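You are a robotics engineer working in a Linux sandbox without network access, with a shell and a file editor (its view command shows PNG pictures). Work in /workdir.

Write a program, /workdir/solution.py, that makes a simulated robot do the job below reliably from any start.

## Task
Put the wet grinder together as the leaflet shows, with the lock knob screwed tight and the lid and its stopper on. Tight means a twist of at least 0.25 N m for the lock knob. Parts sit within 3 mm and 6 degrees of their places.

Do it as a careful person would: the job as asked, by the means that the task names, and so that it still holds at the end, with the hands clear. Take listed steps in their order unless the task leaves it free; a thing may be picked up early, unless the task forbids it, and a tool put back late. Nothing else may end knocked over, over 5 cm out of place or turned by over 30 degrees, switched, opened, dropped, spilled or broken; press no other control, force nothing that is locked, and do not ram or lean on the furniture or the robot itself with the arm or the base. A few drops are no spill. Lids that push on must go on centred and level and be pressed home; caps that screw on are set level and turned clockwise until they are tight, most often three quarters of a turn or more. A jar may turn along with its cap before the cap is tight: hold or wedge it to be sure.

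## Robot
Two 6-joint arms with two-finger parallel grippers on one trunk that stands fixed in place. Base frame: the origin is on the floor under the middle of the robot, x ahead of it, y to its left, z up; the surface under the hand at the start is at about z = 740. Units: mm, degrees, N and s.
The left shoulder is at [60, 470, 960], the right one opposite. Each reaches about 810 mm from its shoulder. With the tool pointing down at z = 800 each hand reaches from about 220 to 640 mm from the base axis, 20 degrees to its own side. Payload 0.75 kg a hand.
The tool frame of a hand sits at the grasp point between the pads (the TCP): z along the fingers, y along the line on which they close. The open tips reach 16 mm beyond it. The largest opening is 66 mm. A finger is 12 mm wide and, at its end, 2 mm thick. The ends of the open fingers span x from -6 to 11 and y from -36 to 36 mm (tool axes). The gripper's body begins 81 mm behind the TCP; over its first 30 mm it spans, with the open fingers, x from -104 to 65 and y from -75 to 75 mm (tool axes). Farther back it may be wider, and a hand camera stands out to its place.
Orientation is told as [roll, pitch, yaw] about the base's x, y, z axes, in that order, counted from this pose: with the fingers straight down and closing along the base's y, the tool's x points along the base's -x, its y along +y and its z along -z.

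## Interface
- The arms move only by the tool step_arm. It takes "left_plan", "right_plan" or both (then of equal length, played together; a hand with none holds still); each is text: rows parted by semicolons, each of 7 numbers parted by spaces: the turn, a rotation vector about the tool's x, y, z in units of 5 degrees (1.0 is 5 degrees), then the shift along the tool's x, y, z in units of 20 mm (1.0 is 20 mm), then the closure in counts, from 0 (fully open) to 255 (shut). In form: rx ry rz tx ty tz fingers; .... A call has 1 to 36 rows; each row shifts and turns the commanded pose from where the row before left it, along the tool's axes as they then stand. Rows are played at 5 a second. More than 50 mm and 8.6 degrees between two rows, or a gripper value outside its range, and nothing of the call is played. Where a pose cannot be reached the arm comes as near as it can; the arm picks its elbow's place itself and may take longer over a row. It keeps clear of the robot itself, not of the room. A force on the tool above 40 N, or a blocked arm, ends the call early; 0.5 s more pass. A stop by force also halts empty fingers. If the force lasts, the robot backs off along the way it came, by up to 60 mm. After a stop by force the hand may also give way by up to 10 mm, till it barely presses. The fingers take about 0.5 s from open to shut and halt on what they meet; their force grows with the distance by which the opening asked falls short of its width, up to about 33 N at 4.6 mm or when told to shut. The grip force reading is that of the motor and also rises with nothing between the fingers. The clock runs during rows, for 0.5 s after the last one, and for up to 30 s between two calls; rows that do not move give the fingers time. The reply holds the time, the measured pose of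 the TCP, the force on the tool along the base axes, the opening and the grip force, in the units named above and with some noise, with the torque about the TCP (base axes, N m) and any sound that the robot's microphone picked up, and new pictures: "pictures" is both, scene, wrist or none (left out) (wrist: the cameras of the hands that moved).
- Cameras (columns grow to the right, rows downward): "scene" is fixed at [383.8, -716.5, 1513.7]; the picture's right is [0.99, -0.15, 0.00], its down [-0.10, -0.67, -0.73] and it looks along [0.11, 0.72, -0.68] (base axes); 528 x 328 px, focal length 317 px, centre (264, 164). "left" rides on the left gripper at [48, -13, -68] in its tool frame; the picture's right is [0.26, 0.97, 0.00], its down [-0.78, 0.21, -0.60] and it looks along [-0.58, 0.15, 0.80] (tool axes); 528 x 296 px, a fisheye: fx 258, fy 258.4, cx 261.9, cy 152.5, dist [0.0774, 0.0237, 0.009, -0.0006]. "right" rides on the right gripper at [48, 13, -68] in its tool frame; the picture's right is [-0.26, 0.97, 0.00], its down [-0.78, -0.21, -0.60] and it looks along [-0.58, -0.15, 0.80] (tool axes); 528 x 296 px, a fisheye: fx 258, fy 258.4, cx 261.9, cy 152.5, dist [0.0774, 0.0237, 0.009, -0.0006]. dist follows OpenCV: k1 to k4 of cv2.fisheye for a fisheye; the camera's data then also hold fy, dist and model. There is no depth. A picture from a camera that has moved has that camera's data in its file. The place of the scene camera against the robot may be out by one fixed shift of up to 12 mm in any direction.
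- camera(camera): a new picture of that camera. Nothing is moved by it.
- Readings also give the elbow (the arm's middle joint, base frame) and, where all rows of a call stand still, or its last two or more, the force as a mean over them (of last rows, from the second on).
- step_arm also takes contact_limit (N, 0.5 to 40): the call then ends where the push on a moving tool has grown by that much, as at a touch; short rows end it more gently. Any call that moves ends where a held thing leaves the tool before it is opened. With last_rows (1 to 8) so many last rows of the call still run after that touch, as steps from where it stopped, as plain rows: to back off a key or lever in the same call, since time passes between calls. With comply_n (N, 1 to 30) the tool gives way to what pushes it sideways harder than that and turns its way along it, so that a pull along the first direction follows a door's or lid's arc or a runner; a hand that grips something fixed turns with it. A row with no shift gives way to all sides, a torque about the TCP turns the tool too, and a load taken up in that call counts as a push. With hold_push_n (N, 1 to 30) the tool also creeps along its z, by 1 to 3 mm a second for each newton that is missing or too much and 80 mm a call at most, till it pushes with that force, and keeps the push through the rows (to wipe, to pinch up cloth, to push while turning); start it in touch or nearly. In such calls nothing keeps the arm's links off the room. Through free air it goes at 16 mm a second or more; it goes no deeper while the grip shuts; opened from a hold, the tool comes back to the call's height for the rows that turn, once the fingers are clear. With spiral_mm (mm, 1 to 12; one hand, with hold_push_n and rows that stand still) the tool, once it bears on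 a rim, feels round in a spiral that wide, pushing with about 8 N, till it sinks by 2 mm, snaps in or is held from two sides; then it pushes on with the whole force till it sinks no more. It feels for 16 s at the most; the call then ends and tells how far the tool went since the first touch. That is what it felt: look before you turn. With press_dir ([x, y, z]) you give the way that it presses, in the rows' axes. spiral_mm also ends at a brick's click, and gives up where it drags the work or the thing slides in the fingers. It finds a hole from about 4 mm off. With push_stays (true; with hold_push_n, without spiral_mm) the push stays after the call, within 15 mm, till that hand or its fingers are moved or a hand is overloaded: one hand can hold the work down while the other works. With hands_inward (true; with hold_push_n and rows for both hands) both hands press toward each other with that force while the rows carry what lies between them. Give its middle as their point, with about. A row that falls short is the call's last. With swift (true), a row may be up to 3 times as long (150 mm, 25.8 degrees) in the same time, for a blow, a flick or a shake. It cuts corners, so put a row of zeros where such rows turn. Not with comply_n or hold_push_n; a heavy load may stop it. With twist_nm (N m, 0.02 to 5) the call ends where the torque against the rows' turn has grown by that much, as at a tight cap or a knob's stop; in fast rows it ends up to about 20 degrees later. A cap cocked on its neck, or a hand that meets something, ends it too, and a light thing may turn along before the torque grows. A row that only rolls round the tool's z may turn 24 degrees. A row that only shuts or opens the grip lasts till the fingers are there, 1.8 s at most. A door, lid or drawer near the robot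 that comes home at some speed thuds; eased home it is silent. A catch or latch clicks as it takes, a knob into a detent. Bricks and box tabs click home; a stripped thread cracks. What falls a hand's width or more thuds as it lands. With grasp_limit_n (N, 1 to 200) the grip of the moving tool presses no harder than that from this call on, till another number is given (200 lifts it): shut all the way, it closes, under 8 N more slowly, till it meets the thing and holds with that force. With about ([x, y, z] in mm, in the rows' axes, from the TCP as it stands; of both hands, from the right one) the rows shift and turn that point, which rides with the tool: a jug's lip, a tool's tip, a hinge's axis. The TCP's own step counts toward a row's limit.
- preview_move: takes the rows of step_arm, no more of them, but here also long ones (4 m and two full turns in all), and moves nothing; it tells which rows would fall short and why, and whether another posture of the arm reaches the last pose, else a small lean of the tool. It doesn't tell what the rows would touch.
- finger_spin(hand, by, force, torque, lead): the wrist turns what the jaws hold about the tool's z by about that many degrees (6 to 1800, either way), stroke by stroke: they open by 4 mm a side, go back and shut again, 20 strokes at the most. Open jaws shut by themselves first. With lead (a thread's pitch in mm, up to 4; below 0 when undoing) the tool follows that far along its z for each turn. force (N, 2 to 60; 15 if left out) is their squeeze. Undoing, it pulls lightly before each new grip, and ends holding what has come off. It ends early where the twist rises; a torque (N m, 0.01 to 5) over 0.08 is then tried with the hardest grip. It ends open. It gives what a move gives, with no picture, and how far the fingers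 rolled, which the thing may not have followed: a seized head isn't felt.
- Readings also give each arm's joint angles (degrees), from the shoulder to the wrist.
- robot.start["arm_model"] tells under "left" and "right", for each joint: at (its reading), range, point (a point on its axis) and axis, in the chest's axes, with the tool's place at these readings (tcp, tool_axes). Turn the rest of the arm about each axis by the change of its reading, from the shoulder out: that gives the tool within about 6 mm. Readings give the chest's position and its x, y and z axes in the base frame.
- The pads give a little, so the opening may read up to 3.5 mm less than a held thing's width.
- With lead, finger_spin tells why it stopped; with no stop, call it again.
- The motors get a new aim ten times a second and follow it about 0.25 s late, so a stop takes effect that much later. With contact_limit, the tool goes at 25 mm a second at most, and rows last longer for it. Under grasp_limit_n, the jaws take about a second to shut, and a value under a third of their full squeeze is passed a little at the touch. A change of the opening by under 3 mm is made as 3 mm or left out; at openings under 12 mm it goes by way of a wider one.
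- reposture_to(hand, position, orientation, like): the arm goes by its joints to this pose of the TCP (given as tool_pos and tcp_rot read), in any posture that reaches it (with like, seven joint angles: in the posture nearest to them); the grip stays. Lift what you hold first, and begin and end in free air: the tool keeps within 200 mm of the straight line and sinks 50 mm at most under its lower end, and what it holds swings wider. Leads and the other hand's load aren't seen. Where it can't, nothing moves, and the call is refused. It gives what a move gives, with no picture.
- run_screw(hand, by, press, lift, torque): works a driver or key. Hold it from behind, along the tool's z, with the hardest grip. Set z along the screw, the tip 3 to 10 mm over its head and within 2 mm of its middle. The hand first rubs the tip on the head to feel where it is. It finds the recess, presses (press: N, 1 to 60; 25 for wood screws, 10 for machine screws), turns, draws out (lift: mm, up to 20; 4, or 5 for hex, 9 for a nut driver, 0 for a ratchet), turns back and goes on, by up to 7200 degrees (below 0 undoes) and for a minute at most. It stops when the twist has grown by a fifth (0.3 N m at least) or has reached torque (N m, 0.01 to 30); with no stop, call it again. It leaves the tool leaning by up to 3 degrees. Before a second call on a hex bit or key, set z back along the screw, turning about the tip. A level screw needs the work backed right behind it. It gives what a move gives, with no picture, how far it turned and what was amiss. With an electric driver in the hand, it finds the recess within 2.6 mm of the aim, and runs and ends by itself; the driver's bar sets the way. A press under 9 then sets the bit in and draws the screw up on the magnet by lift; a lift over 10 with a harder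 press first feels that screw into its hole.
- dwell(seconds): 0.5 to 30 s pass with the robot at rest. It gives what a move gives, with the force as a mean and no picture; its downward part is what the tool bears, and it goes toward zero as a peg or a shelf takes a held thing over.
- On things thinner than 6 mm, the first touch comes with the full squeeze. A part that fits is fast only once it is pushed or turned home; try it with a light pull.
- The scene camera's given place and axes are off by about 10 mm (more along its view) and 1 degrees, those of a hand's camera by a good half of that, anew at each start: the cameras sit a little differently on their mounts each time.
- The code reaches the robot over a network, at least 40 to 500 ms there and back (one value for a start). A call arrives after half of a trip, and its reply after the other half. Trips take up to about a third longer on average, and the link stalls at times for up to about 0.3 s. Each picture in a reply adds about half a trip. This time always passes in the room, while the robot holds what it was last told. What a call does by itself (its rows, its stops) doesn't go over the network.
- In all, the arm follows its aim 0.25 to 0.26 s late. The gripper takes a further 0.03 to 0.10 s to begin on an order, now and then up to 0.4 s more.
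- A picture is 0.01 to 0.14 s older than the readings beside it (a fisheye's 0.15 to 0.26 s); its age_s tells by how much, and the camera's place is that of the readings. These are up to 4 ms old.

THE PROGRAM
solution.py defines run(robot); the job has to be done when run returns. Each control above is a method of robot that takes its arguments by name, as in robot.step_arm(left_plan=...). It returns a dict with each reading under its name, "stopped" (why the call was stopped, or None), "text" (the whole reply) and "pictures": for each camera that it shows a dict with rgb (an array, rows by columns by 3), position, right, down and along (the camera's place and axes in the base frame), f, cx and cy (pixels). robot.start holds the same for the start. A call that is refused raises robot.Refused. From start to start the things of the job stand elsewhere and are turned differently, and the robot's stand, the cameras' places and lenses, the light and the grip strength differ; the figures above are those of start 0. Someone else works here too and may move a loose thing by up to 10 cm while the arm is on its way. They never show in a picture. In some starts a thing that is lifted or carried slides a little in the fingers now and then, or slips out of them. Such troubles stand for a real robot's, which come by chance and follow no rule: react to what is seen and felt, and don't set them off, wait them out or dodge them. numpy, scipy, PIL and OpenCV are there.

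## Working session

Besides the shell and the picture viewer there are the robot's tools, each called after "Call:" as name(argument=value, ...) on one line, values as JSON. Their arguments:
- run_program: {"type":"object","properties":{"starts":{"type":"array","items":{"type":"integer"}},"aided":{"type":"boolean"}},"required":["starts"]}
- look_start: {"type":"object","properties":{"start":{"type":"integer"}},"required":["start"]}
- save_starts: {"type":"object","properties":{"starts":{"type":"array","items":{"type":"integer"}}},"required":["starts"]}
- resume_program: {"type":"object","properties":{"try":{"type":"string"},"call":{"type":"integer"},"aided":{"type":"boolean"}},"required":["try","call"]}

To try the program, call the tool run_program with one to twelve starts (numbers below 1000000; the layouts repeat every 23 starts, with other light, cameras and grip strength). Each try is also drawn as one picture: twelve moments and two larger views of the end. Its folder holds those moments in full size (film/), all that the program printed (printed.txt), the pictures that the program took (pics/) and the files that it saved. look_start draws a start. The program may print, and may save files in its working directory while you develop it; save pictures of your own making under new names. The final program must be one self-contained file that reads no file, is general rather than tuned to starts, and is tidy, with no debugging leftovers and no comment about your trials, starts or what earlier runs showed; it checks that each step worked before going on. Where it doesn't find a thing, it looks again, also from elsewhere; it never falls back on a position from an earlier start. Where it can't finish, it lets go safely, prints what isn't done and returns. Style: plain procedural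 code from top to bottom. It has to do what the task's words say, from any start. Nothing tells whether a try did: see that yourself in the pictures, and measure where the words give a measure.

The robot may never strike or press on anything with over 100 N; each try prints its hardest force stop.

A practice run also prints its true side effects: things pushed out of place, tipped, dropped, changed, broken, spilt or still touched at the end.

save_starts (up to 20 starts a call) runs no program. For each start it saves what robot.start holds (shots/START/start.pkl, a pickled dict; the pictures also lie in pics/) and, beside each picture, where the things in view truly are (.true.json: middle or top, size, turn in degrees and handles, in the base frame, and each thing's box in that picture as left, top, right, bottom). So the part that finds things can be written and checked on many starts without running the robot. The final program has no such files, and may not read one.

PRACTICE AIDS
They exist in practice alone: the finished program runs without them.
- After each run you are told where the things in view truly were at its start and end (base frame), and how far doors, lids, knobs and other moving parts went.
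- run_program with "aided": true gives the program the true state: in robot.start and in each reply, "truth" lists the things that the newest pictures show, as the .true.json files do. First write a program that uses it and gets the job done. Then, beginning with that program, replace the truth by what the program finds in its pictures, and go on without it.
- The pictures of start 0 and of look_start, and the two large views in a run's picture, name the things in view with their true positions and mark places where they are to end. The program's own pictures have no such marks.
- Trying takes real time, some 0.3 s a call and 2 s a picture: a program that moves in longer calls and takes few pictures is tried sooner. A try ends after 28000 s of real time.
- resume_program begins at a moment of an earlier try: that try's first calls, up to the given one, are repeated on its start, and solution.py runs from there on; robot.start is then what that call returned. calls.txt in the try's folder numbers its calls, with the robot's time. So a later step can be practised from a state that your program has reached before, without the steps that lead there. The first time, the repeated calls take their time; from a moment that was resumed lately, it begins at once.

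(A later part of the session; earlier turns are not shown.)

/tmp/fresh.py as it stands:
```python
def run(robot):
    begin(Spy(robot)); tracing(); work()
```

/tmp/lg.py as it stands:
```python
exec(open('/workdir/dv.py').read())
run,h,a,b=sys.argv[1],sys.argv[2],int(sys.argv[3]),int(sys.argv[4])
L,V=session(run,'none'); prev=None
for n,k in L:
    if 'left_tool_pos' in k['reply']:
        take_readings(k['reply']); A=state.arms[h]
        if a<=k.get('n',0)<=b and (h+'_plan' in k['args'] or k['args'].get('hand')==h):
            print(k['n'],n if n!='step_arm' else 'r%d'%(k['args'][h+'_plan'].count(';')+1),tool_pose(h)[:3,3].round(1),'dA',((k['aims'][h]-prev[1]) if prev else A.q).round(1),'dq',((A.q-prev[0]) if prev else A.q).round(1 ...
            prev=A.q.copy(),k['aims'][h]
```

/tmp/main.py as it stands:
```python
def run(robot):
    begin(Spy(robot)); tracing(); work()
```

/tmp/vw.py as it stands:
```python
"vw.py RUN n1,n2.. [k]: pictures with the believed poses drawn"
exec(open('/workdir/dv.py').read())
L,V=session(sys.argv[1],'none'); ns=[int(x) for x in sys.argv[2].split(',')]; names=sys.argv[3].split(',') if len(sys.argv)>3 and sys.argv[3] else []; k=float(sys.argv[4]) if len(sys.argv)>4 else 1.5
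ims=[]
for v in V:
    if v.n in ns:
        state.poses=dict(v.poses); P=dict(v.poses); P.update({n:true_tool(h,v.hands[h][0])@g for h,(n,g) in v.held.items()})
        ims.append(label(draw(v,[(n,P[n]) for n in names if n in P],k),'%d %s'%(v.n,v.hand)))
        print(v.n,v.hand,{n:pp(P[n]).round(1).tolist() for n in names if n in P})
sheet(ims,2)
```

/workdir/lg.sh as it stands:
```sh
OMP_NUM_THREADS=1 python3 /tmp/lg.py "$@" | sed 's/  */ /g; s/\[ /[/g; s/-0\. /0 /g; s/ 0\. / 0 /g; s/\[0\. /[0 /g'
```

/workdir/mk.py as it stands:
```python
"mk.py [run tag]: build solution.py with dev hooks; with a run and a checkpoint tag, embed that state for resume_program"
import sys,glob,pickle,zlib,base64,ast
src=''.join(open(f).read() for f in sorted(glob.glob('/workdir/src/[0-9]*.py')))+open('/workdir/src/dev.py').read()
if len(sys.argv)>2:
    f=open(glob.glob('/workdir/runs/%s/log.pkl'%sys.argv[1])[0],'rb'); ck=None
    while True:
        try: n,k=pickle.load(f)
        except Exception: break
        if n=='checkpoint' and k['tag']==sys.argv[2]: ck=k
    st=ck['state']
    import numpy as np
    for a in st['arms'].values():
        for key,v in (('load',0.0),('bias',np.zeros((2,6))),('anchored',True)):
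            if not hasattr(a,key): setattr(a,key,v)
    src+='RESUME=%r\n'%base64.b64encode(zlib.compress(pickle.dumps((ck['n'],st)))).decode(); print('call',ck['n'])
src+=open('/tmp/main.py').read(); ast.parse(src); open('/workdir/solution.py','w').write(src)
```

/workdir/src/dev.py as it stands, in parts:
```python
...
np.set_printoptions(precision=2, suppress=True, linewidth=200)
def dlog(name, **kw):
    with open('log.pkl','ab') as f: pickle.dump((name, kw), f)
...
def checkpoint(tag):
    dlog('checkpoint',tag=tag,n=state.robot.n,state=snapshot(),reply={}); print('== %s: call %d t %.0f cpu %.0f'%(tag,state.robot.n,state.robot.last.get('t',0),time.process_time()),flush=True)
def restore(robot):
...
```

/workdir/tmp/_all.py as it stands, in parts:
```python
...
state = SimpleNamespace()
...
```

```bash
cd /workdir; for s in 1 2 3 4; do stat -c '%w | %y %n' runs/026_start$s/log.pkl runs/026_start$s/printed.txt; done; cp /tmp/fresh.py /tmp/main.py; python3 mk.py; python3 -m pyflakes solution.py 2>/dev/null | head
```

```text
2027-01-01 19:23:57.922481685 +0000 | 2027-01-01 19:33:52.590503419 +0000 runs/026_start1/log.pkl
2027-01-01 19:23:57.603690753 +0000 | 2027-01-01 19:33:52.594503419 +0000 runs/026_start1/printed.txt
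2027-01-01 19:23:57.294481662 +0000 | 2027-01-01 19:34:36.292127724 +0000 runs/026_start2/log.pkl
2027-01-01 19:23:57.012423158 +0000 | 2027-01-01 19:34:36.292127724 +0000 runs/026_start2/printed.txt
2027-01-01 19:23:57.978481687 +0000 | 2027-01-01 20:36:47.309176458 +0000 runs/026_start3/log.pkl
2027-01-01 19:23:57.657181420 +0000 | 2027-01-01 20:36:47.309176458 +0000 runs/026_start3/printed.txt
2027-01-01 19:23:55.590481599 +0000 | 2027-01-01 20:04:01.066569518 +0000 runs/026_start4/log.pkl
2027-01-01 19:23:55.148627669 +0000 | 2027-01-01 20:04:01.066569518 +0000 runs/026_start4/printed.txt
```

```bash
cd /workdir; free -m; python3 - <<'E'
s=open('/workdir/src/dev.py').read()
s=s.replace("""print('== %s: call %d t %.0f cpu %.0f'%(tag,state.robot.n,state.robot.last.get('t',0),time.process_time()),flush=True)""","""print('== %s: call %d t %.0f cpu %.0f wall %.0f'%(tag,state.robot.n,state.robot.last.get('t',0),time.process_time(),time.time()-T0),flush=True)""")
s=s.replace("def dlog(","T0=time.time()\ndef dlog(",1)
open('/workdir/src/dev.py','w').write(s)
E
python3 mk.py; df -h /workdir | tail -1; du -sh runs/026_start3; sleep 500; cat tmp/find.txt
```

```text
               total        used        free      shared  buff/cache   available
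Mem:            3984         488        3145          13         577        3496
Swap:              0           0           0
/dev/vda        252G  3.1G   79G   4% /
145M	runs/026_start3
0 25s 232.0 bas 0.53 
1 29s 240.0 bas 0.55 
2 29s 184.0 bas 0.54 
3 28s 240.0 bas 0.57 |rin 0.39 
4 26s 240.0 bas 0.54 
5 25s 236.0 bas 0.52 
6 35s 180.0 bas 0.48 |rol 0.33 
7 30s 244.0 bas 0.40 
8 27s 240.0 bas 0.55 |rin 0.31 
9 27s 236.0 bas 0.51 
10 26s 244.0 bas 0.48 
11 26s 236.0 bas 0.44 
12 29s 232.0 bas 0.49 
13 32s 240.0 bas 0.31 56/-1/0!
14 28s 240.0 bas 0.54 
15 38s 240.0 bas 0.55 |kno 0.44 6/14/0!
16 31s 240.0 bas 0.25 70/-1/0!
17 31s 236.0 bas 0.34 
18 32s 228.0 bas 0.35 92/-0/0!
19 26s 236.0 bas 0.51 
20 26s 236.0 bas 0.42 
21 23s 152.0 bas 0.52 
```

```bash
cd /workdir; tail -3 tmp/find.txt; cat tmp/plan.txt; ps aux | grep -E "t_plan|t_find" | head -3; ls runs | tail -3; tail -3 solution.py
```

```text
20 26s 236.0 bas 0.42 
21 23s 152.0 bas 0.52 
23 24s 236.0 bas 0.51 
agent     7999  0.0  0.0   4320  2668 ?        S    20:59   0:00 grep -E t_plan|t_find
026_start2
026_start3
026_start4
    traced('draw_base',lambda r,s:'%s'%pp(state.poses['base']))
def run(robot):
    begin(Spy(robot)); tracing(); work()
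```

Call:
run_program(starts=[28,29,30,31,32,33])

```text
start 28: the program ran to its end; ended at 1721 s after 1213 calls; force stops 0; side effects: none; picture: runs/027_start28/film.png
truly, at the start (base frame, mm): grinder base middle [526.0, 119.0, 875.0], turned -83.0 degrees; grinder drum middle [387.0, 413.0, 795.0], turned 5.0 degrees; roller holder middle [667.0, -171.0, 771.0], turned -39.0 degrees; stone roller middle [419.0, -87.0, 782.0], turned -90.0 degrees; batter wiper middle [390.0, -318.0, 785.0], turned -90.0 degrees; stone roller middle [419.0, -192.0, 782.0], turned -90.0 degrees; batter wiper middle [450.0, -318.0, 785.0], turned -90.0 degrees; pressure plate middle [570.0, -138.0, 756.0], turned 179.0 degrees; buffer ring middle [663.0, -260.0, 746.0], turned -104.0 degrees; grinder lid middle [681.0, 541.0, 790.0], turned -138.0 degrees; lid stopper middle [509.0, -268.0, 763.0], turned -18.0 degrees; lock knob middle [515.0, -351.0, 760.0], turned 125.0 degrees; draining board middle [490.0, -210.0, 751.0], turned -90.0 degrees
truly, at the end (base frame, mm): grinder base middle [458.0, 168.0, 875.0], turned -89.0 degrees; grinder drum middle [460.0, 169.0, 925.0], turned -43.0 degrees; roller holder middle [460.0, 168.0, 938.0], turned 92.0 degrees; stone roller middle [458.0, 219.0, 928.0], turned 93.0 degrees; batter wiper middle [402.0, 167.0, 931.0], turned -178.0 degrees; stone roller middle [463.0, 116.0, 928.0], turned -87.0 degrees; batter wiper middle [518.0, 170.0, 931.0], turned 2.0 degrees; pressure plate middle [459.0, 168.0, 977.0], turned -170.0 degrees; grinder lid middle [461.0, 168.0, 1010.0], turned -165.0 degrees; lid stopper middle [460.0, 168.0, 1059.0], turned 37.0 degrees; lock knob middle [460.0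, 168.0, 1009.0], turned -116.0 degrees; draining board middle [508.0, 446.0, 744.0], turned -87.0 degrees; draining board middle [490.0, -210.0, 751.0], turned -90.0 degrees
]
   [1069] fit drum in misplacement by r: 0.57 d [-0.4  1.3  0.7  0.  -0.   0. ]
   [1069] fit lid in misplacement by r: 0.53 d [-0.7  0.5  0.  -0.  -0.  -0. ]
   [1069] fit drum in misplacement by r: 0.59 d [-0.4  0.5  0.1 -0.  -0.   0. ]
   [1069] fit lid in misplacement by l: 0.45 d [-1.1  0.8  0.7 -0.  -0.  -0. ]
   [1069] fit drum in misplacement by l: 0.00 d [0. 0. 0. 0. 0. 0.]
   error [-1.08 -0.93  0.35] views 50 apart
== lid lined up: call 1069 t 1558 cpu 85 wall 2981
   [1086] at 8 aside [0. 0.] miss [ 0.4 -0.1 -0.4 -1.4 -0.7  0.1] short 4.8 push 6.6
   [1103] at 8 aside [0. 0.] miss [ 1.  -0.2 -0.9 -1.  -0.4 -0.1] short 1.2 push 4.6
   [1108] on: height 1.5 push 6.5 [-0.55  0.33 -1.47 -0.71  0.22 -0.21]
   [1119] fit lid in check_seat by l: 0.80 d [ 1.1 -0.1  0.7 -0.1 -0.1  0.2]
== lid on: call 1119 t 1601 cpu 86 wall 3127
   [1125] fit stopper in confirm by r: 0.53 d [ 0.8 -0.1 -0.  -0.  -0.  -0. ]
   [1127] fit stopper in confirm by r: 0.53 d [ 0.3  0.2 -0.1 -0.   0.  -0. ]
   [1134] close_on right stopper opening 16.6
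   [1136] fit stopper in measure_grasp by r: 0.52 d [ 0.3 -0.3  0.3 -0.  -0.8 -0.1]
   [1139] fit stopper in measure_grasp by r: 0.41 d [-0.   0.  -0.1 -0.   0.5  0. ]
   [1156] fit stopper in confirm by l: 0.39 d [-0.2  0.6 -0.4  0.1  0.  -0. ]
   [1158] fit stopper in confirm by l: 0.30 d [ 0.3 -0.2 -0.4  0.1 -0.  -0. ]
   [1164] close_on left stopper opening 16.6
   [1166] fit stopper in measure_grasp by l: 0.30 d [-0.2  0.3 -0.4 -0.4 -0.1  0.1]
== stopper held: call 1166 t 1660 cpu 87 wall 3203
   [1178] fit stopper in measure_grasp by rrl: 0.37 d [ 0.2 -0.1 -0.  -0.7 -0.3  0.2]
   [1178] fit stopper in misplacement by r: 0.30 d [0.4 0.2 0.1 0.  0.  0. ]
   [1178] fit lid in misplacement by r: 0.37 d [ 1.4 -1.1  1.3 -0.  -0.  -0. ]
   [1178] fit stopper in misplacement by r: 0.35 d [ 1.2 -1.5  0.1  0.  -0.  -0. ]
   [1178] fit lid in misplacement by r: 0.37 d [-1. -0.  1. -0.  0.  0.]
   [1178] fit stopper in misplacement by l: 0.45 d [-0.  0.  0. -0.  0.  0.]
   [1178] fit lid in misplacement by l: 0.52 d [ 0.7 -0.1  0.3  0.   0.   0. ]
   error [ 0.06 -1.1  -0.86] views 90 apart
== stopper lined up: call 1178 t 1684 cpu 89 wall 3245
   [1193] at 11 aside [0. 0.] miss [ 0.7 -0.6 -0.  -1.2 -0.3 -0. ] short 0.0 push -1.5
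   [1198] on: height 0.3 push 5.4 [-0.55  1.21 -0.32 -0.33  0.58  0.01]
   [1209] fit stopper in check_seat by l: 0.61 d [ 0.4  0.   0.1 -0.2  0.5  0. ]
== stopper on: call 1209 t 1713 cpu 89 wall 3336
DONE

start 29: the program ran to its end; ended at 1635 s after 1176 calls; force stops 2, the hardest at 40 N; side effects: none; picture: runs/027_start29/film.png
truly, at the start (base frame, mm): grinder base middle [475.0, 93.0, 875.0], turned -89.0 degrees; grinder drum middle [325.0, 378.0, 795.0], turned 76.0 degrees; roller holder middle [658.0, -142.0, 771.0], turned -111.0 degrees; stone roller middle [301.0, -101.0, 774.0], turned 103.0 degrees; batter wiper middle [365.0, -386.0, 785.0], turned -78.0 degrees; stone roller middle [366.0, -257.0, 782.0], turned -78.0 degrees; batter wiper middle [423.0, -373.0, 785.0], turned -78.0 degrees; pressure plate middle [519.0, -222.0, 756.0], turned 102.0 degrees; buffer ring middle [490.0, -92.0, 754.0], turned 35.0 degrees; grinder lid middle [634.0, 464.0, 791.0], turned 117.0 degrees; lid stopper middle [467.0, -300.0, 763.0], turned 102.0 degrees; lock knob middle [560.0, -340.0, 760.0], turned 173.0 degrees; draining board middle [460.0, 393.0, 744.0], turned -90.0 degrees; draining board middle [440.0, -260.0, 751.0], turned -78.0 degrees
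truly, at the end (base frame, mm): grinder base middle [437.0, 126.0, 875.0], turned -91.0 degrees; grinder drum middle [440.0, 126.0, 926.0], turned 94.0 degrees; roller holder middle [439.0, 126.0, 938.0], turned -91.0 degrees; stone roller middle [437.0, 178.0, 927.0], turned 94.0 degrees; batter wiper middle [497.0, 125.0, 931.0], turned -1.0 degrees; stone roller middle [440.0, 74.0, 927.0], turned -88.0 degrees; batter wiper middle [381.0, 126.0, 931.0], turned 180.0 degrees; pressure plate middle [439.0, 127.0, 977.0], turned -149.0 degrees; buffer ring middle [439.0, 127.0, 991.0], turned 47.0 degrees; grinder lid middle [634.0, 464.0, 791.0], turned 117.0 degrees; lid stopper middle [463.0, -301.0, 763.0], turned 101.0 degrees; lock knob middle [240.0, -12.0, 752.0], turned -120.0 degrees; draining board middle [437.0, -261.0, 751.0], turned -79.0 degrees
truly, parts that move: second window handle turns from 0 (shut) to 90 (open) degrees: 0 at the start, 0 to 0 on the way, 0 at the end
ck_seat by l: 0.66 d [-1.2  1.  -2.1 -0.2  0.   0. ]
== ring on: call 852 t 1251 cpu 86 wall 2281
   [858] fit knob in confirm by r: 0.46 d [-3.5 -2.6  0.1  0.  -0.  -2.7]
   [860] fit knob in confirm by r: 0.50 d [-0.3 -0.1  0.4 -0.  -0.  -0.5]
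   [866] close_on right knob opening 36.9
   [868] fit knob in measure_grasp by r: 0.44 d [-0.3  0.3 -0.3 -0.2 -1.1 -0.3]
   [871] fit knob in measure_grasp by r: 0.38 d [-0.   0.  -0.   0.2 -0.3 -0.3]
   [885] fit knob in confirm by l: 0.30 d [-0.3 -0.6 -0.2 -0.   0.  -0. ]
   [887] fit knob in confirm by l: 0.37 d [ 0.1 -0.2 -0.4 -0.   0.   0.4]
Trouble: the left hand did not get hold of the knob.
== trouble 905: call 905 t 1329 cpu 88 wall 2387
   [923] fit knob in confirm by l: 0.36 d [ 0.3  0.1 -0.2 -0.  -0.  -0.1]
   [925] fit knob in confirm by l: 0.37 d [ 0.1 -0.3 -0.3 -0.   0.  -0.5]
Trouble: the left hand did not get hold of the knob.
== trouble 948: call 948 t 1376 cpu 88 wall 2439
   [966] fit knob in confirm by l: 0.38 d [-0.2  0.1 -0.2 -0.  -0.   0.2]
   [968] fit knob in confirm by l: 0.37 d [ 0.  -0.3 -0.1 -0.   0.  -0.3]
Trouble: the left hand did not get hold of the knob.
== trouble 986: call 986 t 1420 cpu 89 wall 2486
   [1004] fit knob in confirm by l: 0.37 d [ 0.1  0.  -0.1 -0.   0.   0.2]
   [1006] fit knob in confirm by l: 0.37 d [-0.1  0.1 -0.1 -0.   0.   0.4]
Trouble: the left hand did not get hold of the knob.
== trouble 1024: call 1024 t 1462 cpu 89 wall 2535
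   [1042] fit knob in confirm by l: 0.35 d [ 0.  -0.2 -0.  -0.   0.  -0.9]
   [1044] fit knob in confirm by l: 0.38 d [-0.1  0.3 -0.1 -0.   0.   1.1]
Trouble: the left hand did not get hold of the knob.
== trouble 1062: call 1062 t 1506 cpu 89 wall 2584
   [1080] fit knob in confirm by l: 0.39 d [-0.   0.   0.  -0.   0.  -0.2]
   [1082] fit knob in confirm by l: 0.40 d [ 0.2  0.  -0.1 -0.   0.  -0.4]
Trouble: the left hand did not get hold of the knob.
== trouble 1100: call 1100 t 1548 cpu 90 wall 2636
   [1118] fit knob in confirm by l: 0.36 d [-0.  -0.3  0.  -0.   0.   0.3]
   [1120] fit knob in confirm by l: 0.38 d [ 0.   0.1 -0.  -0.   0.   0. ]
Trouble: the left hand did not get hold of the knob.
== trouble 1138: call 1138 t 1591 cpu 90 wall 2685
   [1156] fit knob in confirm by l: 0.35 d [-0.  -0.1 -0.  -0.   0.  -0.4]
   [1158] fit knob in confirm by l: 0.34 d [-0.2 -0.   0.1 -0.   0.   0.4]
Trouble: the left hand did not get hold of the knob.
== trouble 1176: call 1176 t 1635 cpu 91 wall 2735
Not put on: knob, lid, stopper.

start 30: the program ran to its end; ended at 3820 s after 1826 calls; force stops 0; side effects: none; picture: runs/027_start30/film.png
truly, at the start (base frame, mm): grinder base middle [495.0, 104.0, 875.0], turned -91.0 degrees; grinder drum middle [394.0, 391.0, 795.0], turned 99.0 degrees; roller holder middle [644.0, -141.0, 776.0], turned 39.0 degrees; stone roller middle [419.0, -137.0, 782.0], turned -90.0 degrees; batter wiper middle [390.0, -368.0, 785.0], turned -90.0 degrees; stone roller middle [419.0, -242.0, 782.0], turned -90.0 degrees; batter wiper middle [450.0, -368.0, 785.0], turned -90.0 degrees; pressure plate middle [575.0, -240.0, 756.0], turned 90.0 degrees; buffer ring middle [509.0, -76.0, 746.0], turned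 39.0 degrees; grinder lid middle [634.0, 428.0, 792.0], turned 99.0 degrees; lid stopper middle [508.0, -305.0, 763.0], turned 90.0 degrees; lock knob middle [668.0, -373.0, 752.0], turned 117.0 degrees; draining board middle [490.0, -260.0, 751.0], turned -90.0 degrees; draining board middle [513.0, 409.0, 744.0], turned -81.0 degrees
truly, at the end (base frame, mm): grinder base middle [451.0, 158.0, 875.0], turned -109.0 degrees; grinder drum middle [453.0, 157.0, 925.0], turned 60.0 degrees; roller holder middle [453.0, 157.0, 938.0], turned -108.0 degrees; stone roller middle [470.0, 205.0, 928.0], turned 72.0 degrees; batter wiper middle [399.0, 177.0, 931.0], turned 160.0 degrees; stone roller middle [438.0, 107.0, 928.0], turned -106.0 degrees; batter wiper middle [508.0, 137.0, 931.0], turned -19.0 degrees; pressure plate middle [454.0, 157.0, 977.0], turned 99.0 degrees; buffer ring middle [453.0, 158.0, 991.0], turned 111.0 degrees; grinder lid middle [638.0, 434.0, 792.0], turned 97.0 degrees; lid stopper middle [504.0, -306.0, 763.0], turned 89.0 degrees; lock knob middle [453.0, 157.0, 1009.0], turned -119.0 degrees; draining board middle [517.0, 420.0, 744.0], turned -83.0 degrees; draining board middle [486.0, -261.0, 751.0], turned -91.0 degrees
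 by l: 0.46 d [-0.5 -0.5 -0.3 -0.  -0.   0. ]
   [927] close_on left knob opening 36.6
   [928] stopped: stopped in row 22 (left hand): the torque grew by the amount asked; the commanded pose is now the measured one
   [929] knob 1.4 high, turned 197, push -5.0 torque 0.02
   [934] fit knob in regrip_knob by l: 0.45 d [ 0.  -1.2 -0.2  0.  -0.1 -0.5]
   [940] close_on left knob opening 37.3
   [942] stopped: stopped in row 5 (left hand): the held thing left the tool; the commanded pose is now the measured one
   [943] knob 0.9 high, turned 161, push -4.9 torque 0.00
   [948] fit knob in regrip_knob by l: 0.15 d [-2.  -3.9 -1.9 -0.  -0.   1.9]
Trouble: the knob has left the stud.
== trouble 948: call 948 t 1597 cpu 80 wall 3173
   [969] search knob [532.4 272.3 747.  166.3  44.1] 0.28
   [978] search knob [426.9 323.4 754.9  -4.3  38.6] 0.09
   [1032] search knob [ 420.6  306.2  755.  -177.8   48.5] 0.09
   [1088] search knob [252.4 537.8 747.  -61.1  43.6] 0.15
   [1143] search knob [227.8 521.7 747.1  36.3  43. ] 0.14
Trouble: the knob was not found.
== trouble 1197: call 1197 t 2239 cpu 123 wall 3954
   [1218] search knob [522.3 258.9 740.   18.7   0. ] 0.21
   [1227] search knob [420.5 324.2 755.3  -9.3  51.3] 0.09
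   [1281] search knob [415.2 324.2 754.1 -46.6  42.1] 0.10
   [1337] search knob [243.6 529.3 740.   -0.    0. ] 0.19
   [1392] search knob [228.9 527.  746.7  22.6  42.9] 0.14
Trouble: the knob was not found.
== trouble 1446: call 1446 t 2882 cpu 163 wall 4697
   [1467] search knob [521.6 258.3 740.   19.8   0. ] 0.21
   [1476] search knob [419.2 301.7 754.8 115.2  44.9] 0.07
   [1530] search knob [399.1 312.8 748.    6.8   0. ] 0.10
   [1586] search knob [240.2 528.2 740.1  19.3   0. ] 0.19
   [1641] search knob [228.1 521.7 747.   36.5  43.5] 0.15
Trouble: the knob was not found.
== trouble 1650: call 1650 t 3409 cpu 204 wall 5335
   [1671] search knob [522.6 257.6 740.   19.6   0. ] 0.24
   [1680] search knob [428.1 324.7 754.9 -60.2  45.9] 0.08
   [1734] search knob [412.8 323.8 754.  -48.4  40.6] 0.11
   [1790] search knob [ 264.   529.1  747.1 -127.1   44.8] 0.38
Trouble: no way to fetch the knob.
== trouble 1790: call 1790 t 3761 cpu 237 wall 5777
Trouble: no way to fetch the knob.
== trouble 1802: call 1802 t 3786 cpu 237 wall 5806
Trouble: no way to fetch the knob.
== trouble 1814: call 1814 t 3803 cpu 238 wall 5827
Trouble: no way to fetch the knob.
== trouble 1826: call 1826 t 3820 cpu 239 wall 5847
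Not put on: knob, lid, stopper.

start 31: the program ran to its end; ended at 2019 s after 1193 calls; force stops 0; side effects: none; picture: runs/027_start31/film.png
truly, at the start (base frame, mm): grinder base middle [531.0, 126.0, 875.0], turned 177.0 degrees; grinder drum middle [380.0, 515.0, 795.0], turned -16.0 degrees; roller holder middle [721.0, -147.0, 771.0], turned -106.0 degrees; stone roller middle [419.0, -137.0, 782.0], turned -90.0 degrees; batter wiper middle [390.0, -368.0, 785.0], turned -90.0 degrees; stone roller middle [419.0, -242.0, 782.0], turned -90.0 degrees; batter wiper middle [450.0, -368.0, 785.0], turned -90.0 degrees; pressure plate middle [600.0, -218.0, 756.0], turned -148.0 degrees; buffer ring middle [623.0, -299.0, 754.0], turned -9.0 degrees; grinder lid middle [644.0, 428.0, 792.0], turned 89.0 degrees; lid stopper middle [508.0, -212.0, 763.0], turned -102.0 degrees; lock knob middle [752.0, -405.0, 752.0], turned -53.0 degrees
truly, at the end (base frame, mm): grinder base middle [461.0, 169.0, 875.0], turned 178.0 degrees; grinder drum middle [462.0, 167.0, 925.0], turned -77.0 degrees; roller holder middle [461.0, 166.0, 938.0], turned 0.0 degrees; stone roller middle [512.0, 167.0, 927.0], turned 0.0 degrees; batter wiper middle [459.0, 109.0, 931.0], turned -92.0 degrees; stone roller middle [409.0, 165.0, 928.0], turned -176.0 degrees; batter wiper middle [463.0, 225.0, 931.0], turned 88.0 degrees; pressure plate middle [461.0, 166.0, 977.0], turned -51.0 degrees; buffer ring middle [460.0, 167.0, 991.0], turned 29.0 degrees; grinder lid middle [461.0, 168.0, 1010.0], turned 47.0 degrees; lid stopper middle [461.0, 167.0, 1059.0], turned -165.0 degrees; lock knob middle [461.0, 167.0, 1009.0], turned 10.0 degrees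; draining board middle [522.0, 430.0, 744.0], turned -91.0 degrees; draining board middle [490.0, -260.0, 751.0], turned -90.0 degrees; lunch carrier leaflet middle [-40.0, 691.0, 1113.0], turned 0.0 degrees
69] fit lid in misplacement by r: 0.51 d [ 0.  -1.5 -0.2  0.  -0.  -0. ]
   [1069] fit drum in misplacement by r: 0.59 d [ 0.6 -1.7 -0.2  0.  -0.  -0. ]
   [1069] fit lid in misplacement by r: 0.60 d [-0.3 -0.1  0.3 -0.  -0.   0. ]
   [1069] fit drum in misplacement by r: 0.67 d [-0.1 -0.2 -0.5  0.  -0.   0. ]
   [1069] fit lid in misplacement by l: 0.61 d [ 0.9  0.3  4.5 -0.  -0.   0. ]
   [1069] fit drum in misplacement by l: 0.00 d [0. 0. 0. 0. 0. 0.]
   error [-0.4  -0.02  0.51] views 70 apart
== lid lined up: call 1069 t 1845 cpu 98 wall 3462
   [1086] at 8 aside [0. 0.] miss [ 0.1  0.2 -1.4 -1.1 -0.8 -0.1] short 0.0 push 4.4
   [1090] on: height 1.2 push 6.8 [-0.02  0.09 -1.16 -0.66 -0.29 -0.1 ]
   [1101] fit lid in check_seat by l: 0.84 d [ 0.6  0.4  2.1 -0.2  0.   0. ]
== lid on: call 1101 t 1881 cpu 99 wall 3589
   [1107] fit stopper in confirm by r: 0.57 d [-0.4  0.4 -0.4 -0.   0.1  0. ]
   [1109] fit stopper in confirm by r: 0.58 d [-0.   0.1 -0.3 -0.   0.1  0. ]
   [1117] close_on right stopper opening 16.3
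   [1119] fit stopper in measure_grasp by r: 0.61 d [-0.2 -0.3  0.2  0.1 -0.5 -0.1]
   [1122] fit stopper in measure_grasp by r: 0.49 d [-0.  -0.  -0.  -0.2  0.3 -0. ]
   [1140] fit stopper in confirm by l: 0.49 d [0.9 0.4 0.1 0.  0.  0. ]
   [1142] fit stopper in confirm by l: 0.40 d [-0.6  0.1  0.6  0.  -0.   0. ]
   [1149] close_on left stopper opening 16.7
   [1151] fit stopper in measure_grasp by l: 0.38 d [-0.3  0.1 -0.2 -0.  -1.4 -0. ]
== stopper held: call 1151 t 1955 cpu 100 wall 3686
   [1164] fit stopper in measure_grasp by rrl: 0.35 d [-0.   0.3  2.  -1.1  1.8  0.4]
   [1164] fit stopper in misplacement by r: 0.33 d [-2.1  0.1 -0.9 -0.   0.   0. ]
   [1164] fit lid in misplacement by r: 0.38 d [-0.6 -0.9 -0.8  0.   0.  -0. ]
   [1164] fit stopper in misplacement by r: 0.35 d [ 0.6  0.6 -0.  -0.  -0.  -0. ]
   [1164] fit lid in misplacement by r: 0.34 d [ 1.7 -0.1 -0.3  0.   0.  -0. ]
   [1164] fit stopper in misplacement by l: 0.49 d [-1.1  0.6  2.3 -0.  -0.   0. ]
   [1164] fit lid in misplacement by l: 0.72 d [ 0.7  0.7  1.6 -0.   0.  -0. ]
   error [-1.62 -0.01  0.18] views 57 apart
== stopper lined up: call 1164 t 1981 cpu 103 wall 3732
   [1173] at 11 aside [0. 0.] miss [ 0.1  0.4 -1.1 -1.3 -1.1 -0.2] short 0.0 push 0.9
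   [1178] on: height 0.4 push 5.2 [-0.81  0.11 -0.39 -0.23  0.46 -0.02]
   [1189] fit stopper in check_seat by l: 0.53 d [ 1.   0.4  1.8  0.2  0.9 -0. ]
== stopper on: call 1189 t 2010 cpu 103 wall 3834
DONE

start 32: the program ran to its end; ended at 1723 s after 749 calls; force stops 0; side effects: none; picture: runs/027_start32/film.png
truly, at the start (base frame, mm): grinder base middle [488.0, 110.0, 875.0], turned -89.0 degrees; grinder drum middle [367.0, 424.0, 795.0], turned 141.0 degrees; roller holder middle [708.0, -144.0, 771.0], turned -91.0 degrees; stone roller middle [419.0, -137.0, 782.0], turned -90.0 degrees; batter wiper middle [390.0, -368.0, 785.0], turned -90.0 degrees; stone roller middle [419.0, -242.0, 782.0], turned -90.0 degrees; batter wiper middle [450.0, -368.0, 785.0], turned -90.0 degrees; pressure plate middle [621.0, -248.0, 756.0], turned -129.0 degrees; buffer ring middle [507.0, -98.0, 754.0], turned -40.0 degrees; grinder lid middle [637.0, 390.0, 792.0], turned 85.0 degrees; lid stopper middle [497.0, -164.0, 763.0], turned -62.0 degrees; lock knob middle [531.0, -410.0, 760.0], turned -157.0 degrees; draining board middle [490.0, -260.0, 751.0], turned -90.0 degrees
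truly, at the end (base frame, mm): grinder base middle [431.0, 145.0, 875.0], turned -91.0 degrees; grinder drum middle [434.0, 144.0, 926.0], turned 87.0 degrees; roller holder middle [268.0, -142.0, 772.0], turned -97.0 degrees; stone roller middle [419.0, -137.0, 782.0], turned -90.0 degrees; batter wiper middle [390.0, -368.0, 785.0], turned -90.0 degrees; stone roller middle [419.0, -242.0, 782.0], turned -90.0 degrees; batter wiper middle [450.0, -368.0, 785.0], turned -90.0 degrees; pressure plate middle [621.0, -248.0, 756.0], turned -129.0 degrees; buffer ring middle [507.0, -98.0, 754.0], turned -40.0 degrees; grinder lid middle [636.0, 390.0, 792.0], turned 85.0 degrees; lid stopper middle [497.0, -164.0, 763.0], turned -62.0 degrees; lock knob middle [531.0, -410.0, 760.0], turned -157.0 degrees; draining board middle [490.0, -260.0, 751.0], turned -90.0 degrees
  0.1]
   [181] close_on right holder opening 28.1
   [183] fit holder in measure_grasp by r: 0.49 d [-0.7 -0.3 -0.1  0.1 -0.5  0.5]
   [186] fit holder in measure_grasp by r: 0.38 d [ 0.   0.1  0.1 -0.1  0.1 -0.2]
   [203] fit holder in confirm by l: 0.02 d [-0.1 -1.   0.   0.   0.  -2.3]
Trouble: the holder is not where it was.
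== trouble 203: call 203 t 312 cpu 41 wall 553
   [224] search holder [ 263.8 -141.6  740.4   89.7    0.3] 0.18
   [233] search holder [ 265.  -141.5  740.7    1.4    0.1] 0.17
   [287] search holder [ 263.7 -141.1  739.7   92.7    0.2] 0.19
   [296] search holder [ 264.8 -141.1  740.4   92.1    0.4] 0.17
   [351] search holder [ 264.6 -140.5  740.4   91.3    0.2] 0.19
   [358] fit holder in confirm by l: 0.12 d [ 0.2  0.6  0.1  0.  -0.2  1.8]
Trouble: the holder is not where it was.
== trouble 358: call 358 t 729 cpu 142 wall 1128
   [379] search holder [ 264.8 -141.1  741.1    1.3    0.5] 0.20
Trouble: no free way for the right arm.
== trouble 380: call 380 t 769 cpu 152 wall 1181
Trouble: the right arm was stopped on its way.
== trouble 395: call 395 t 786 cpu 152 wall 1199
   [416] search holder [ 417.7 -260.7  747.7    4.6    0.1] 0.20
   [425] search holder [ 264.7 -141.8  740.4    1.2    0.4] 0.18
   [479] search holder [ 262.6 -140.9  739.4   91.9    0.5] 0.18
   [488] search holder [257.4 336.9 759.  127.7  43.1] 0.18
   [543] search holder [ 263.2 -141.6  739.4   88.1    0.3] 0.17
   [550] fit holder in confirm by l: 0.10 d [ 1.4  0.6  0.1 -0.  -0.1  5.5]
Trouble: the holder is not where it was.
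== trouble 550: call 550 t 1207 cpu 260 wall 1761
   [571] search holder [ 265.  -141.1  740.6   91.3    0.2] 0.19
Trouble: no free way for the right arm.
== trouble 572: call 572 t 1251 cpu 274 wall 1821
   [593] search holder [ 451.5 -124.4  747.2 -175.3    3.4] 0.22
   [602] search holder [ 264.5 -141.6  740.1   91.4    0.5] 0.16
   [656] search holder [ 263.2 -141.6  739.8    2.9    0.4] 0.19
   [665] search holder [ 264.5 -141.4  740.4   91.8    0.3] 0.16
   [720] search holder [ 264.7 -141.   740.1   91.3    0.2] 0.17
   [727] fit holder in confirm by l: 0.11 d [ 0.1  0.8  0.2 -0.  -0.2  1.9]
Trouble: the holder is not where it was.
== trouble 727: call 727 t 1679 cpu 398 wall 2434
   [748] search holder [ 264.7 -141.   740.7   91.4    0.3] 0.18
Trouble: no free way for the right arm.
== trouble 749: call 749 t 1723 cpu 412 wall 2498
Not put on: holder, roller 1, roller 2, wiper 1, wiper 2, plate, ring, knob, lid, stopper.

start 33: the program ran to its end; ended at 1134 s after 780 calls; force stops 0; side effects: grinder wiper0 is still touched; picture: runs/027_start33/film.png
truly, at the start (base frame, mm): grinder base middle [479.0, 102.0, 875.0], turned -94.0 degrees; grinder drum middle [381.0, 450.0, 795.0], turned 103.0 degrees; roller holder middle [570.0, -124.0, 779.0], turned 52.0 degrees; stone roller middle [419.0, -137.0, 782.0], turned -90.0 degrees; batter wiper middle [390.0, -368.0, 785.0], turned -90.0 degrees; stone roller middle [419.0, -242.0, 782.0], turned -90.0 degrees; batter wiper middle [450.0, -368.0, 785.0], turned -90.0 degrees; pressure plate middle [679.0, -182.0, 748.0], turned -67.0 degrees; buffer ring middle [742.0, -285.0, 746.0], turned 118.0 degrees; grinder lid middle [679.0, 484.0, 791.0], turned 72.0 degrees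; lid stopper middle [502.0, -261.0, 763.0], turned 76.0 degrees; lock knob middle [728.0, -397.0, 752.0], turned -47.0 degrees; draining board middle [510.0, 410.0, 744.0], turned -90.0 degrees
truly, at the end (base frame, mm): grinder base middle [425.0, 141.0, 875.0], turned -100.0 degrees; grinder drum middle [427.0, 142.0, 926.0], turned 68.0 degrees; roller holder middle [427.0, 140.0, 938.0], turned 79.0 degrees; stone roller middle [434.0, 191.0, 927.0], turned 82.0 degrees; batter wiper middle [373.0, 150.0, 994.0], turned 170.0 degrees; stone roller middle [418.0, 90.0, 928.0], turned -100.0 degrees; batter wiper middle [450.0, -368.0, 785.0], turned -90.0 degrees; pressure plate middle [679.0, -182.0, 748.0], turned -67.0 degrees; buffer ring middle [742.0, -285.0, 746.0], turned 118.0 degrees; grinder lid middle [679.0, 484.0, 791.0], turned 72.0 degrees; lid stopper middle [502.0, -261.0, 763.0], turned 75.0 degrees; lock knob middle [728.0, -397.0, 752.0], turned -47.0 degrees; draining board middle [510.0, 410.0, 744.0], turned -90.0 degrees; draining board middle [490.0, -260.0, 751.0], turned -90.0 degrees
.  -0.3 -0.3 -0.5 -0.1] short 0.0 push 0.4
   [652] on: height 5.8 push 8.7 [ 0.12 -0.29 -5.8  -0.18 -0.23 -0.15]
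   [653] on: height 5.8 push 11.3 [ 0.05 -0.23 -5.75 -0.16 -0.14 -0.04]
Trouble: the wiper 1 stays 6 mm too high.
== trouble 653: call 653 t 963 cpu 65 wall 1767
   [675] fit wiper 1 in measure_grasp by rrl: 0.50 d [ 0.   0.  -0.2 -0.1  0.5 -0.1]
   [675] fit wiper 1 in misplacement by r: 0.45 d [ 0.6  0.3 -0.   0.  -0.   0. ]
   [675] fit holder in misplacement by r: 0.31 d [-0.5  0.2  0.2  0.  -0.   0. ]
   [675] fit wiper 1 in misplacement by r: 0.51 d [-0.5  0.3  0.1 -0.  -0.  -0. ]
   [675] fit holder in misplacement by r: 0.26 d [-0.7  0.3  0.6 -0.  -0.  -0. ]
   [675] fit wiper 1 in misplacement by l: 0.71 d [ 0.8 -0.3  0.6  0.   0.  -0. ]
   [675] fit holder in misplacement by l: 0.29 d [-1.2 -0.7  0.8  0.   0.  -0. ]
   error [ 0.98  0.39 -0.59] views 82 apart
== wiper 1 lined up: call 675 t 1001 cpu 68 wall 1851
   [683] at 52 aside [0. 0.] miss [-0.2 -0.3  0.  -0.9 -0.8  0.2] short 0.0 push 0.3
   [696] on: height 5.4 push 8.0 [ 0.85 -0.35 -5.39 -0.31 -0.33 -0.06]
   [698] on: height 5.3 push 12.4 [ 0.69 -0.08 -5.34 -0.18 -0.26 -0.16]
Trouble: the wiper 1 stays 5 mm too high.
== trouble 698: call 698 t 1024 cpu 69 wall 1898
   [720] fit wiper 1 in measure_grasp by rrl: 0.53 d [ 1.1 -0.1 -0.1 -0.  -0.5  0.3]
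   [720] fit wiper 1 in misplacement by r: 0.48 d [ 1.9  0.3  0.7 -0.   0.   0. ]
   [720] fit holder in misplacement by r: 0.27 d [-0.8  1.  -0.  -0.   0.  -0. ]
   [720] fit wiper 1 in misplacement by r: 0.63 d [ 0.2  0.3  0.1 -0.   0.   0. ]
   [720] fit holder in misplacement by r: 0.27 d [-0.5  0.2  0.8  0.  -0.  -0. ]
   [720] fit wiper 1 in misplacement by l: 0.75 d [ 0.9 -0.3  0.1  0.  -0.  -0. ]
   [720] fit holder in misplacement by l: 0.31 d [-0.8 -0.8  0.6  0.   0.  -0. ]
   error [ 1.96  0.74 -0.64] views 86 apart
== wiper 1 lined up: call 720 t 1061 cpu 72 wall 1986
   [726] at 52 aside [0. 0.] miss [ 0.2  0.2  0.1 -0.7 -0.4  0.1] short 0.0 push -0.3
   [741] on: height 7.2 push 7.6 [ 0.1  -0.9  -7.21 -0.53  0.06  0.04]
   [742] on: height 7.2 push 12.2 [ 0.03 -0.87 -7.16 -0.51  0.15  0.05]
Trouble: the wiper 1 stays 7 mm too high.
== trouble 742: call 742 t 1082 cpu 72 wall 2037
Trouble: no free way for the right arm.
== trouble 762: call 762 t 1111 cpu 75 wall 2105
Trouble: no free way for the right arm.
== trouble 780: call 780 t 1134 cpu 77 wall 2146
Not put on: wiper 1, wiper 2, plate, ring, knob, lid, stopper.
```

```bash
cd /workdir; cat tmp/plan.txt | sed 's/  */ /g'; grep -E "stopped|Trouble" runs/027_start29/printed.txt | head -8 | cut -c1-200; ./lg.sh 027_start29 left 884 905 | cut -c1-200;  OMP_NUM_THREADS=1 python3 /tmp/vw.py 027_start29 885,887 'knob' 1.5 | cut -c1-200
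```

```text
S 0 d 580->496 dru 3 hol 5 rol 3 rol 3 wip 7 wip 8 pla 2 rin 7 kno 2 lid 1 sto 1 6s
S 1 d 593->499 dru 3 hol 6 rol 3 rol 4 wip 7 wip 8 pla 4 rin 11 kno 1 lid 1 sto 1 7s
S 2 d 552->499 dru 3 hol 5 rol 2 rol 4 wip 7 wip 9 pla 3 rin 1 kno 2 lid 1 sto 1 7s
S 3 d 563->498 dru 3 hol 10 rol 3 rol 3 wip 7 wip 8 pla 5 rin 1 kno 1 lid 1 sto 1 5s
S 4 d 588->499 dru 3 hol 8 rol 3 rol 3 wip 7 wip 8 pla 1 rin 7 kno 3 lid 1 sto 1 6s
S 5 d 583->493 dru 3 hol 4 rol 3 rol 3 wip 7 wip 8 pla 2 rin 3 kno 1 lid 2 sto 1 5s
S 6 d 555->495 dru 3 hol 6 rol 3 rol 2 wip 7 wip 8 pla 0 rin 1 kno 1 lid 1 sto 1 6s
S 7 d 574->499 dru 3 hol 5 rol 3 rol 3 wip 7 wip 8 pla 1 rin 2 kno 3 lid 1 sto 1 6s
S 8 d 588->498 dru 3 hol 25 rol 4 rol 3 wip 7 wip 7 pla 2 rin 2 kno 7 lid 1 sto 1 5s
S 9 d 562->491 dru 3 hol 7 rol 3 rol 3 wip 7 wip 8 pla 2 rin 1 kno 1 lid 1 sto 1 6s
S 10 d 563->491 dru 3 hol 2 rol 3 rol 4 wip 7 wip 8 pla 5 rin 7 kno 5 lid 2 sto 2 5s
S 11 d 591->496 dru 3 hol 1 rol 3 rol 4 wip 7 wip 8 pla 4 rin 6 kno 3 lid 1 sto 1 6s
S 12 d 590->495 dru 3 hol 6 rol 3 rol 4 wip 7 wip 8 pla 4 rin 1 kno 2 lid 2 sto 1 7s
S 13 d 610->499 dru 3 hol 3 rol 3 rol 3 wip 7 wip 8 pla 8 rin 1 kno 2 lid 2 sto 1 6s
S 14 d 540->492 dru 3 hol 1 rol 3 rol 3 wip 7 wip 8 pla 4 rin 7 kno 4 lid 1 sto 2 5s
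S 15 d 569->491 dru 3 hol 2 rol 3 rol 3 wip 8 wip 8 pla 10 rin 7 kno 11 lid 1 sto 1 6s
S 16 d 641->500 dru 3 hol 3 rol 2 rol 4 wip 7 wip 8 pla 5 rin 6 kno NONE lid 1 sto 2 7s
S 17 d 577->491 dru 3 hol 3 rol 4 rol 2 wip 8 wip 7 pla 2 rin 6 kno 1 lid 1 sto 1 5s
S 18 d 669->491 dru 3 hol 2 rol 3 rol 3 wip 7 wip 8 pla 7 rin 2 kno 2 lid 1 sto 1 6s
S 19 d 567->495 dru 3 hol 7 rol 2 rol 4 wip 7 wip 8 pla 1 rin 5 kno 2 lid 1 sto 1 6s
S 20 d 605->492 dru 3 hol 6 rol 3 rol 3 wip 7 wip 8 pla 1 rin 4 kno 3 lid 1 sto 1 5s
S 21 d 541->512 dru 3 hol 3 rol 4 rol 3 wip 8 wip 9 pla 1 rin 1 kno 2 lid 1 sto 1 7s
S 23 d 580->490 dru 3 hol 5 rol 3 rol 3 wip 7 wip 8 pla 1 rin 7 kno 1 lid 1 sto 1 6s
Trouble: no free way for the right arm.
Trouble: no free way for the right arm.
Trouble: no free way for the right arm.
Trouble: no free way for the right arm.
   [439] stopped: stopped in row 4 (left hand): the force on the tool passed its limit at 40 N (the readings are from after the stop); the commanded pose is now the measured one
Trouble: the left arm was stopped on its way.
   [451] stopped: stopped in row 4 (left hand): the force on the tool passed its limit at 40 N (the readings are from after the stop); the commanded pose is now the measured one
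Trouble: the left arm was stopped on its way.
884 r19 [236. -7.1 814.2] dA [69.7 40. 76.3 1.3 61.2 -8.7] dq [69.7 40. 76.3 1.3 61.2 -8.7] lag [0.4 0 -1.6 0.2 0.6 0 ] Fz 1 
885 r2 [235.9 -7.2 814. ] dA [0 0 0. 0 0. 0.] dq [0 0 0 0 0 0.] lag [0.4 -0.1 -1.6 0.2 0.6 0 ] Fz 1 
886 r3 [236.1 -9.9 798.3] dA [0.1 3.1 0.7 0 -4. 0.5] dq [0 1.8 -0.1 0.3 -2. -0.2] lag [0.4 1.2 -0.8 -0.1 -1.3 0.6] Fz 2 
887 r2 [235.7 -9.8 798. ] dA [0 0 0. 0 0. 0.] dq [0 0.1 0 0 0.1 0.1] lag [0.4 1.1 -0.8 -0.1 -1.4 0.6] Fz 3 
888 r1 [235.7 -9.9 795. ] dA [-0.4 0.4 0 0. -0.3 0.3] dq [0 0.3 0.1 0 -0.4 0.2] lag [0 1.2 -0.8 -0.1 -1.3 0.7] Fz 3 
889 r1 [235.8 -9.7 794.4] dA [0 0.1 0 0. -0.2 0.1] dq [0 0 0.1 0 -0.1 0 ] lag [0 1.3 -0.9 -0.1 -1.4 0.8] Fz 3 
890 r1 [235.8 -9.6 794.2] dA [0 0 0 0. -0.1 0 ] dq [0 0.1 -0.1 0 0.1 0 ] lag [0 1.2 -0.8 -0.1 -1.6 0.8] Fz 3 
891 r1 [234.8 -8.4 792.7] dA [0 -0.4 0 0.3 0.5 0 ] dq [0 0.1 0 0.3 0.3 0.1] lag [0 0.7 -0.8 -0.1 -1.4 0.6] Fz 1 
892 r1 [234.8 -9.3 792.2] dA [0 0.1 0 0. 0 0 ] dq [0 0 0.1 0.1 -0.4 0 ] lag [0 0.8 -0.9 -0.1 -1. 0.6] Fz 1 
893 r1 [234.9 -9.3 792.1] dA [0 0 0. -0.1 -0.2 0.1] dq [0 0 0 0 0 -0.] lag [0 0.8 -0.9 -0.2 -1.2 0.6] Fz 1 
894 r1 [234.8 -8.9 792. ] dA [0 0 0. -0.1 0 -0.1] dq [0 0 0 0 0.1 0 ] lag [0 0.8 -0.9 -0.3 -1.3 0.5] Fz 1 
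895 r1 [234.7 -8.2 792.1] dA [0 0 0 -0.1 0 0 ] dq [0 0 0 0 0.2 0 ] lag [0 0.8 -0.9 -0.4 -1.5 0.5] Fz 1 
896 r1 [234.8 -8.3 792.1] dA [0 0 0 0. 0.1 0 ] dq [0 0 0 0 0 -0.] lag [0 0.8 -0.9 -0.4 -1.5 0.5] Fz 1 
897 r1 [236.3 -9.5 786.1] dA [0 1.6 1.4 0 -2.6 0 ] dq [0 0.6 0.1 -0.3 -1.1 0.1] lag [0 1.7 0.4 -0.1 -2.9 0.4] Fz 3 
898 r1 [236.3 -9.4 785.8] dA [0 0.2 0.4 0.4 0.1 -0.8] dq [0 0 0. 0 -0.1 0 ] lag [0 2. 0.8 0.3 -2.8 -0.4] Fz 3 
899 r1 [236.2 -9.2 785.6] dA [0 0 0.1 0.2 0 -0.1] dq [0 0 0.1 0 -0.1 0 ] lag [0 2. 0.9 0.5 -2.7 -0.5] Fz 2 
900 r1 [236.3 -8.8 785.4] dA [0 0 0 0.2 0 -0.1] dq [0 0 0. 0 0.1 0 ] lag [0 2. 0.9 0.8 -2.9 -0.6] Fz 2 
901 r3 [236.3 -8.5 785. ] dA [0 0 0. 0 0. 0.] dq [0 0 0.1 0 -0.1 0 ] lag [0 2. 0.8 0.8 -2.8 -0.6] Fz 2 
902 r4 [236.1 -8.3 784.7] dA [0 0 0. 0 0. 0.] dq [0 0 0 0 0.1 0.1] lag [0 1.9 0.9 0.8 -2.8 -0.7] Fz 2 
903 r3 [237.9 -7.3 799.3] dA [0 -3.1 -1.5 -0.8 2.9 0.7] dq [0 -1.1 -1. -0.6 2.8 0.4] lag [0 0 0.4 0.6 -2.7 -0.4] Fz -4 
904 r3 [239.4 -8.1 801.4] dA [0 0 0. 0 0. 0.] dq [0 -0.3 0.1 -0.3 -0.2 0.3] lag [0.1 0.2 0.4 0.9 -2.5 -0.7] Fz -4 
905 reposture_to [239. -7.6 801.4] dA [-0.1 -1.4 -1. -0.9 2.5 0.7] dq [0 0 0 0 0.2 -0.1] lag [0 -1.2 -0.6 0 -0.2 0.1] Fz -0 
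885 left {'knob': [235.5, -8.1, 740.0, 60.0, 0.0]}
887 left {'knob': [235.2, -8.8, 739.8, 60.0, 0.0]}
```

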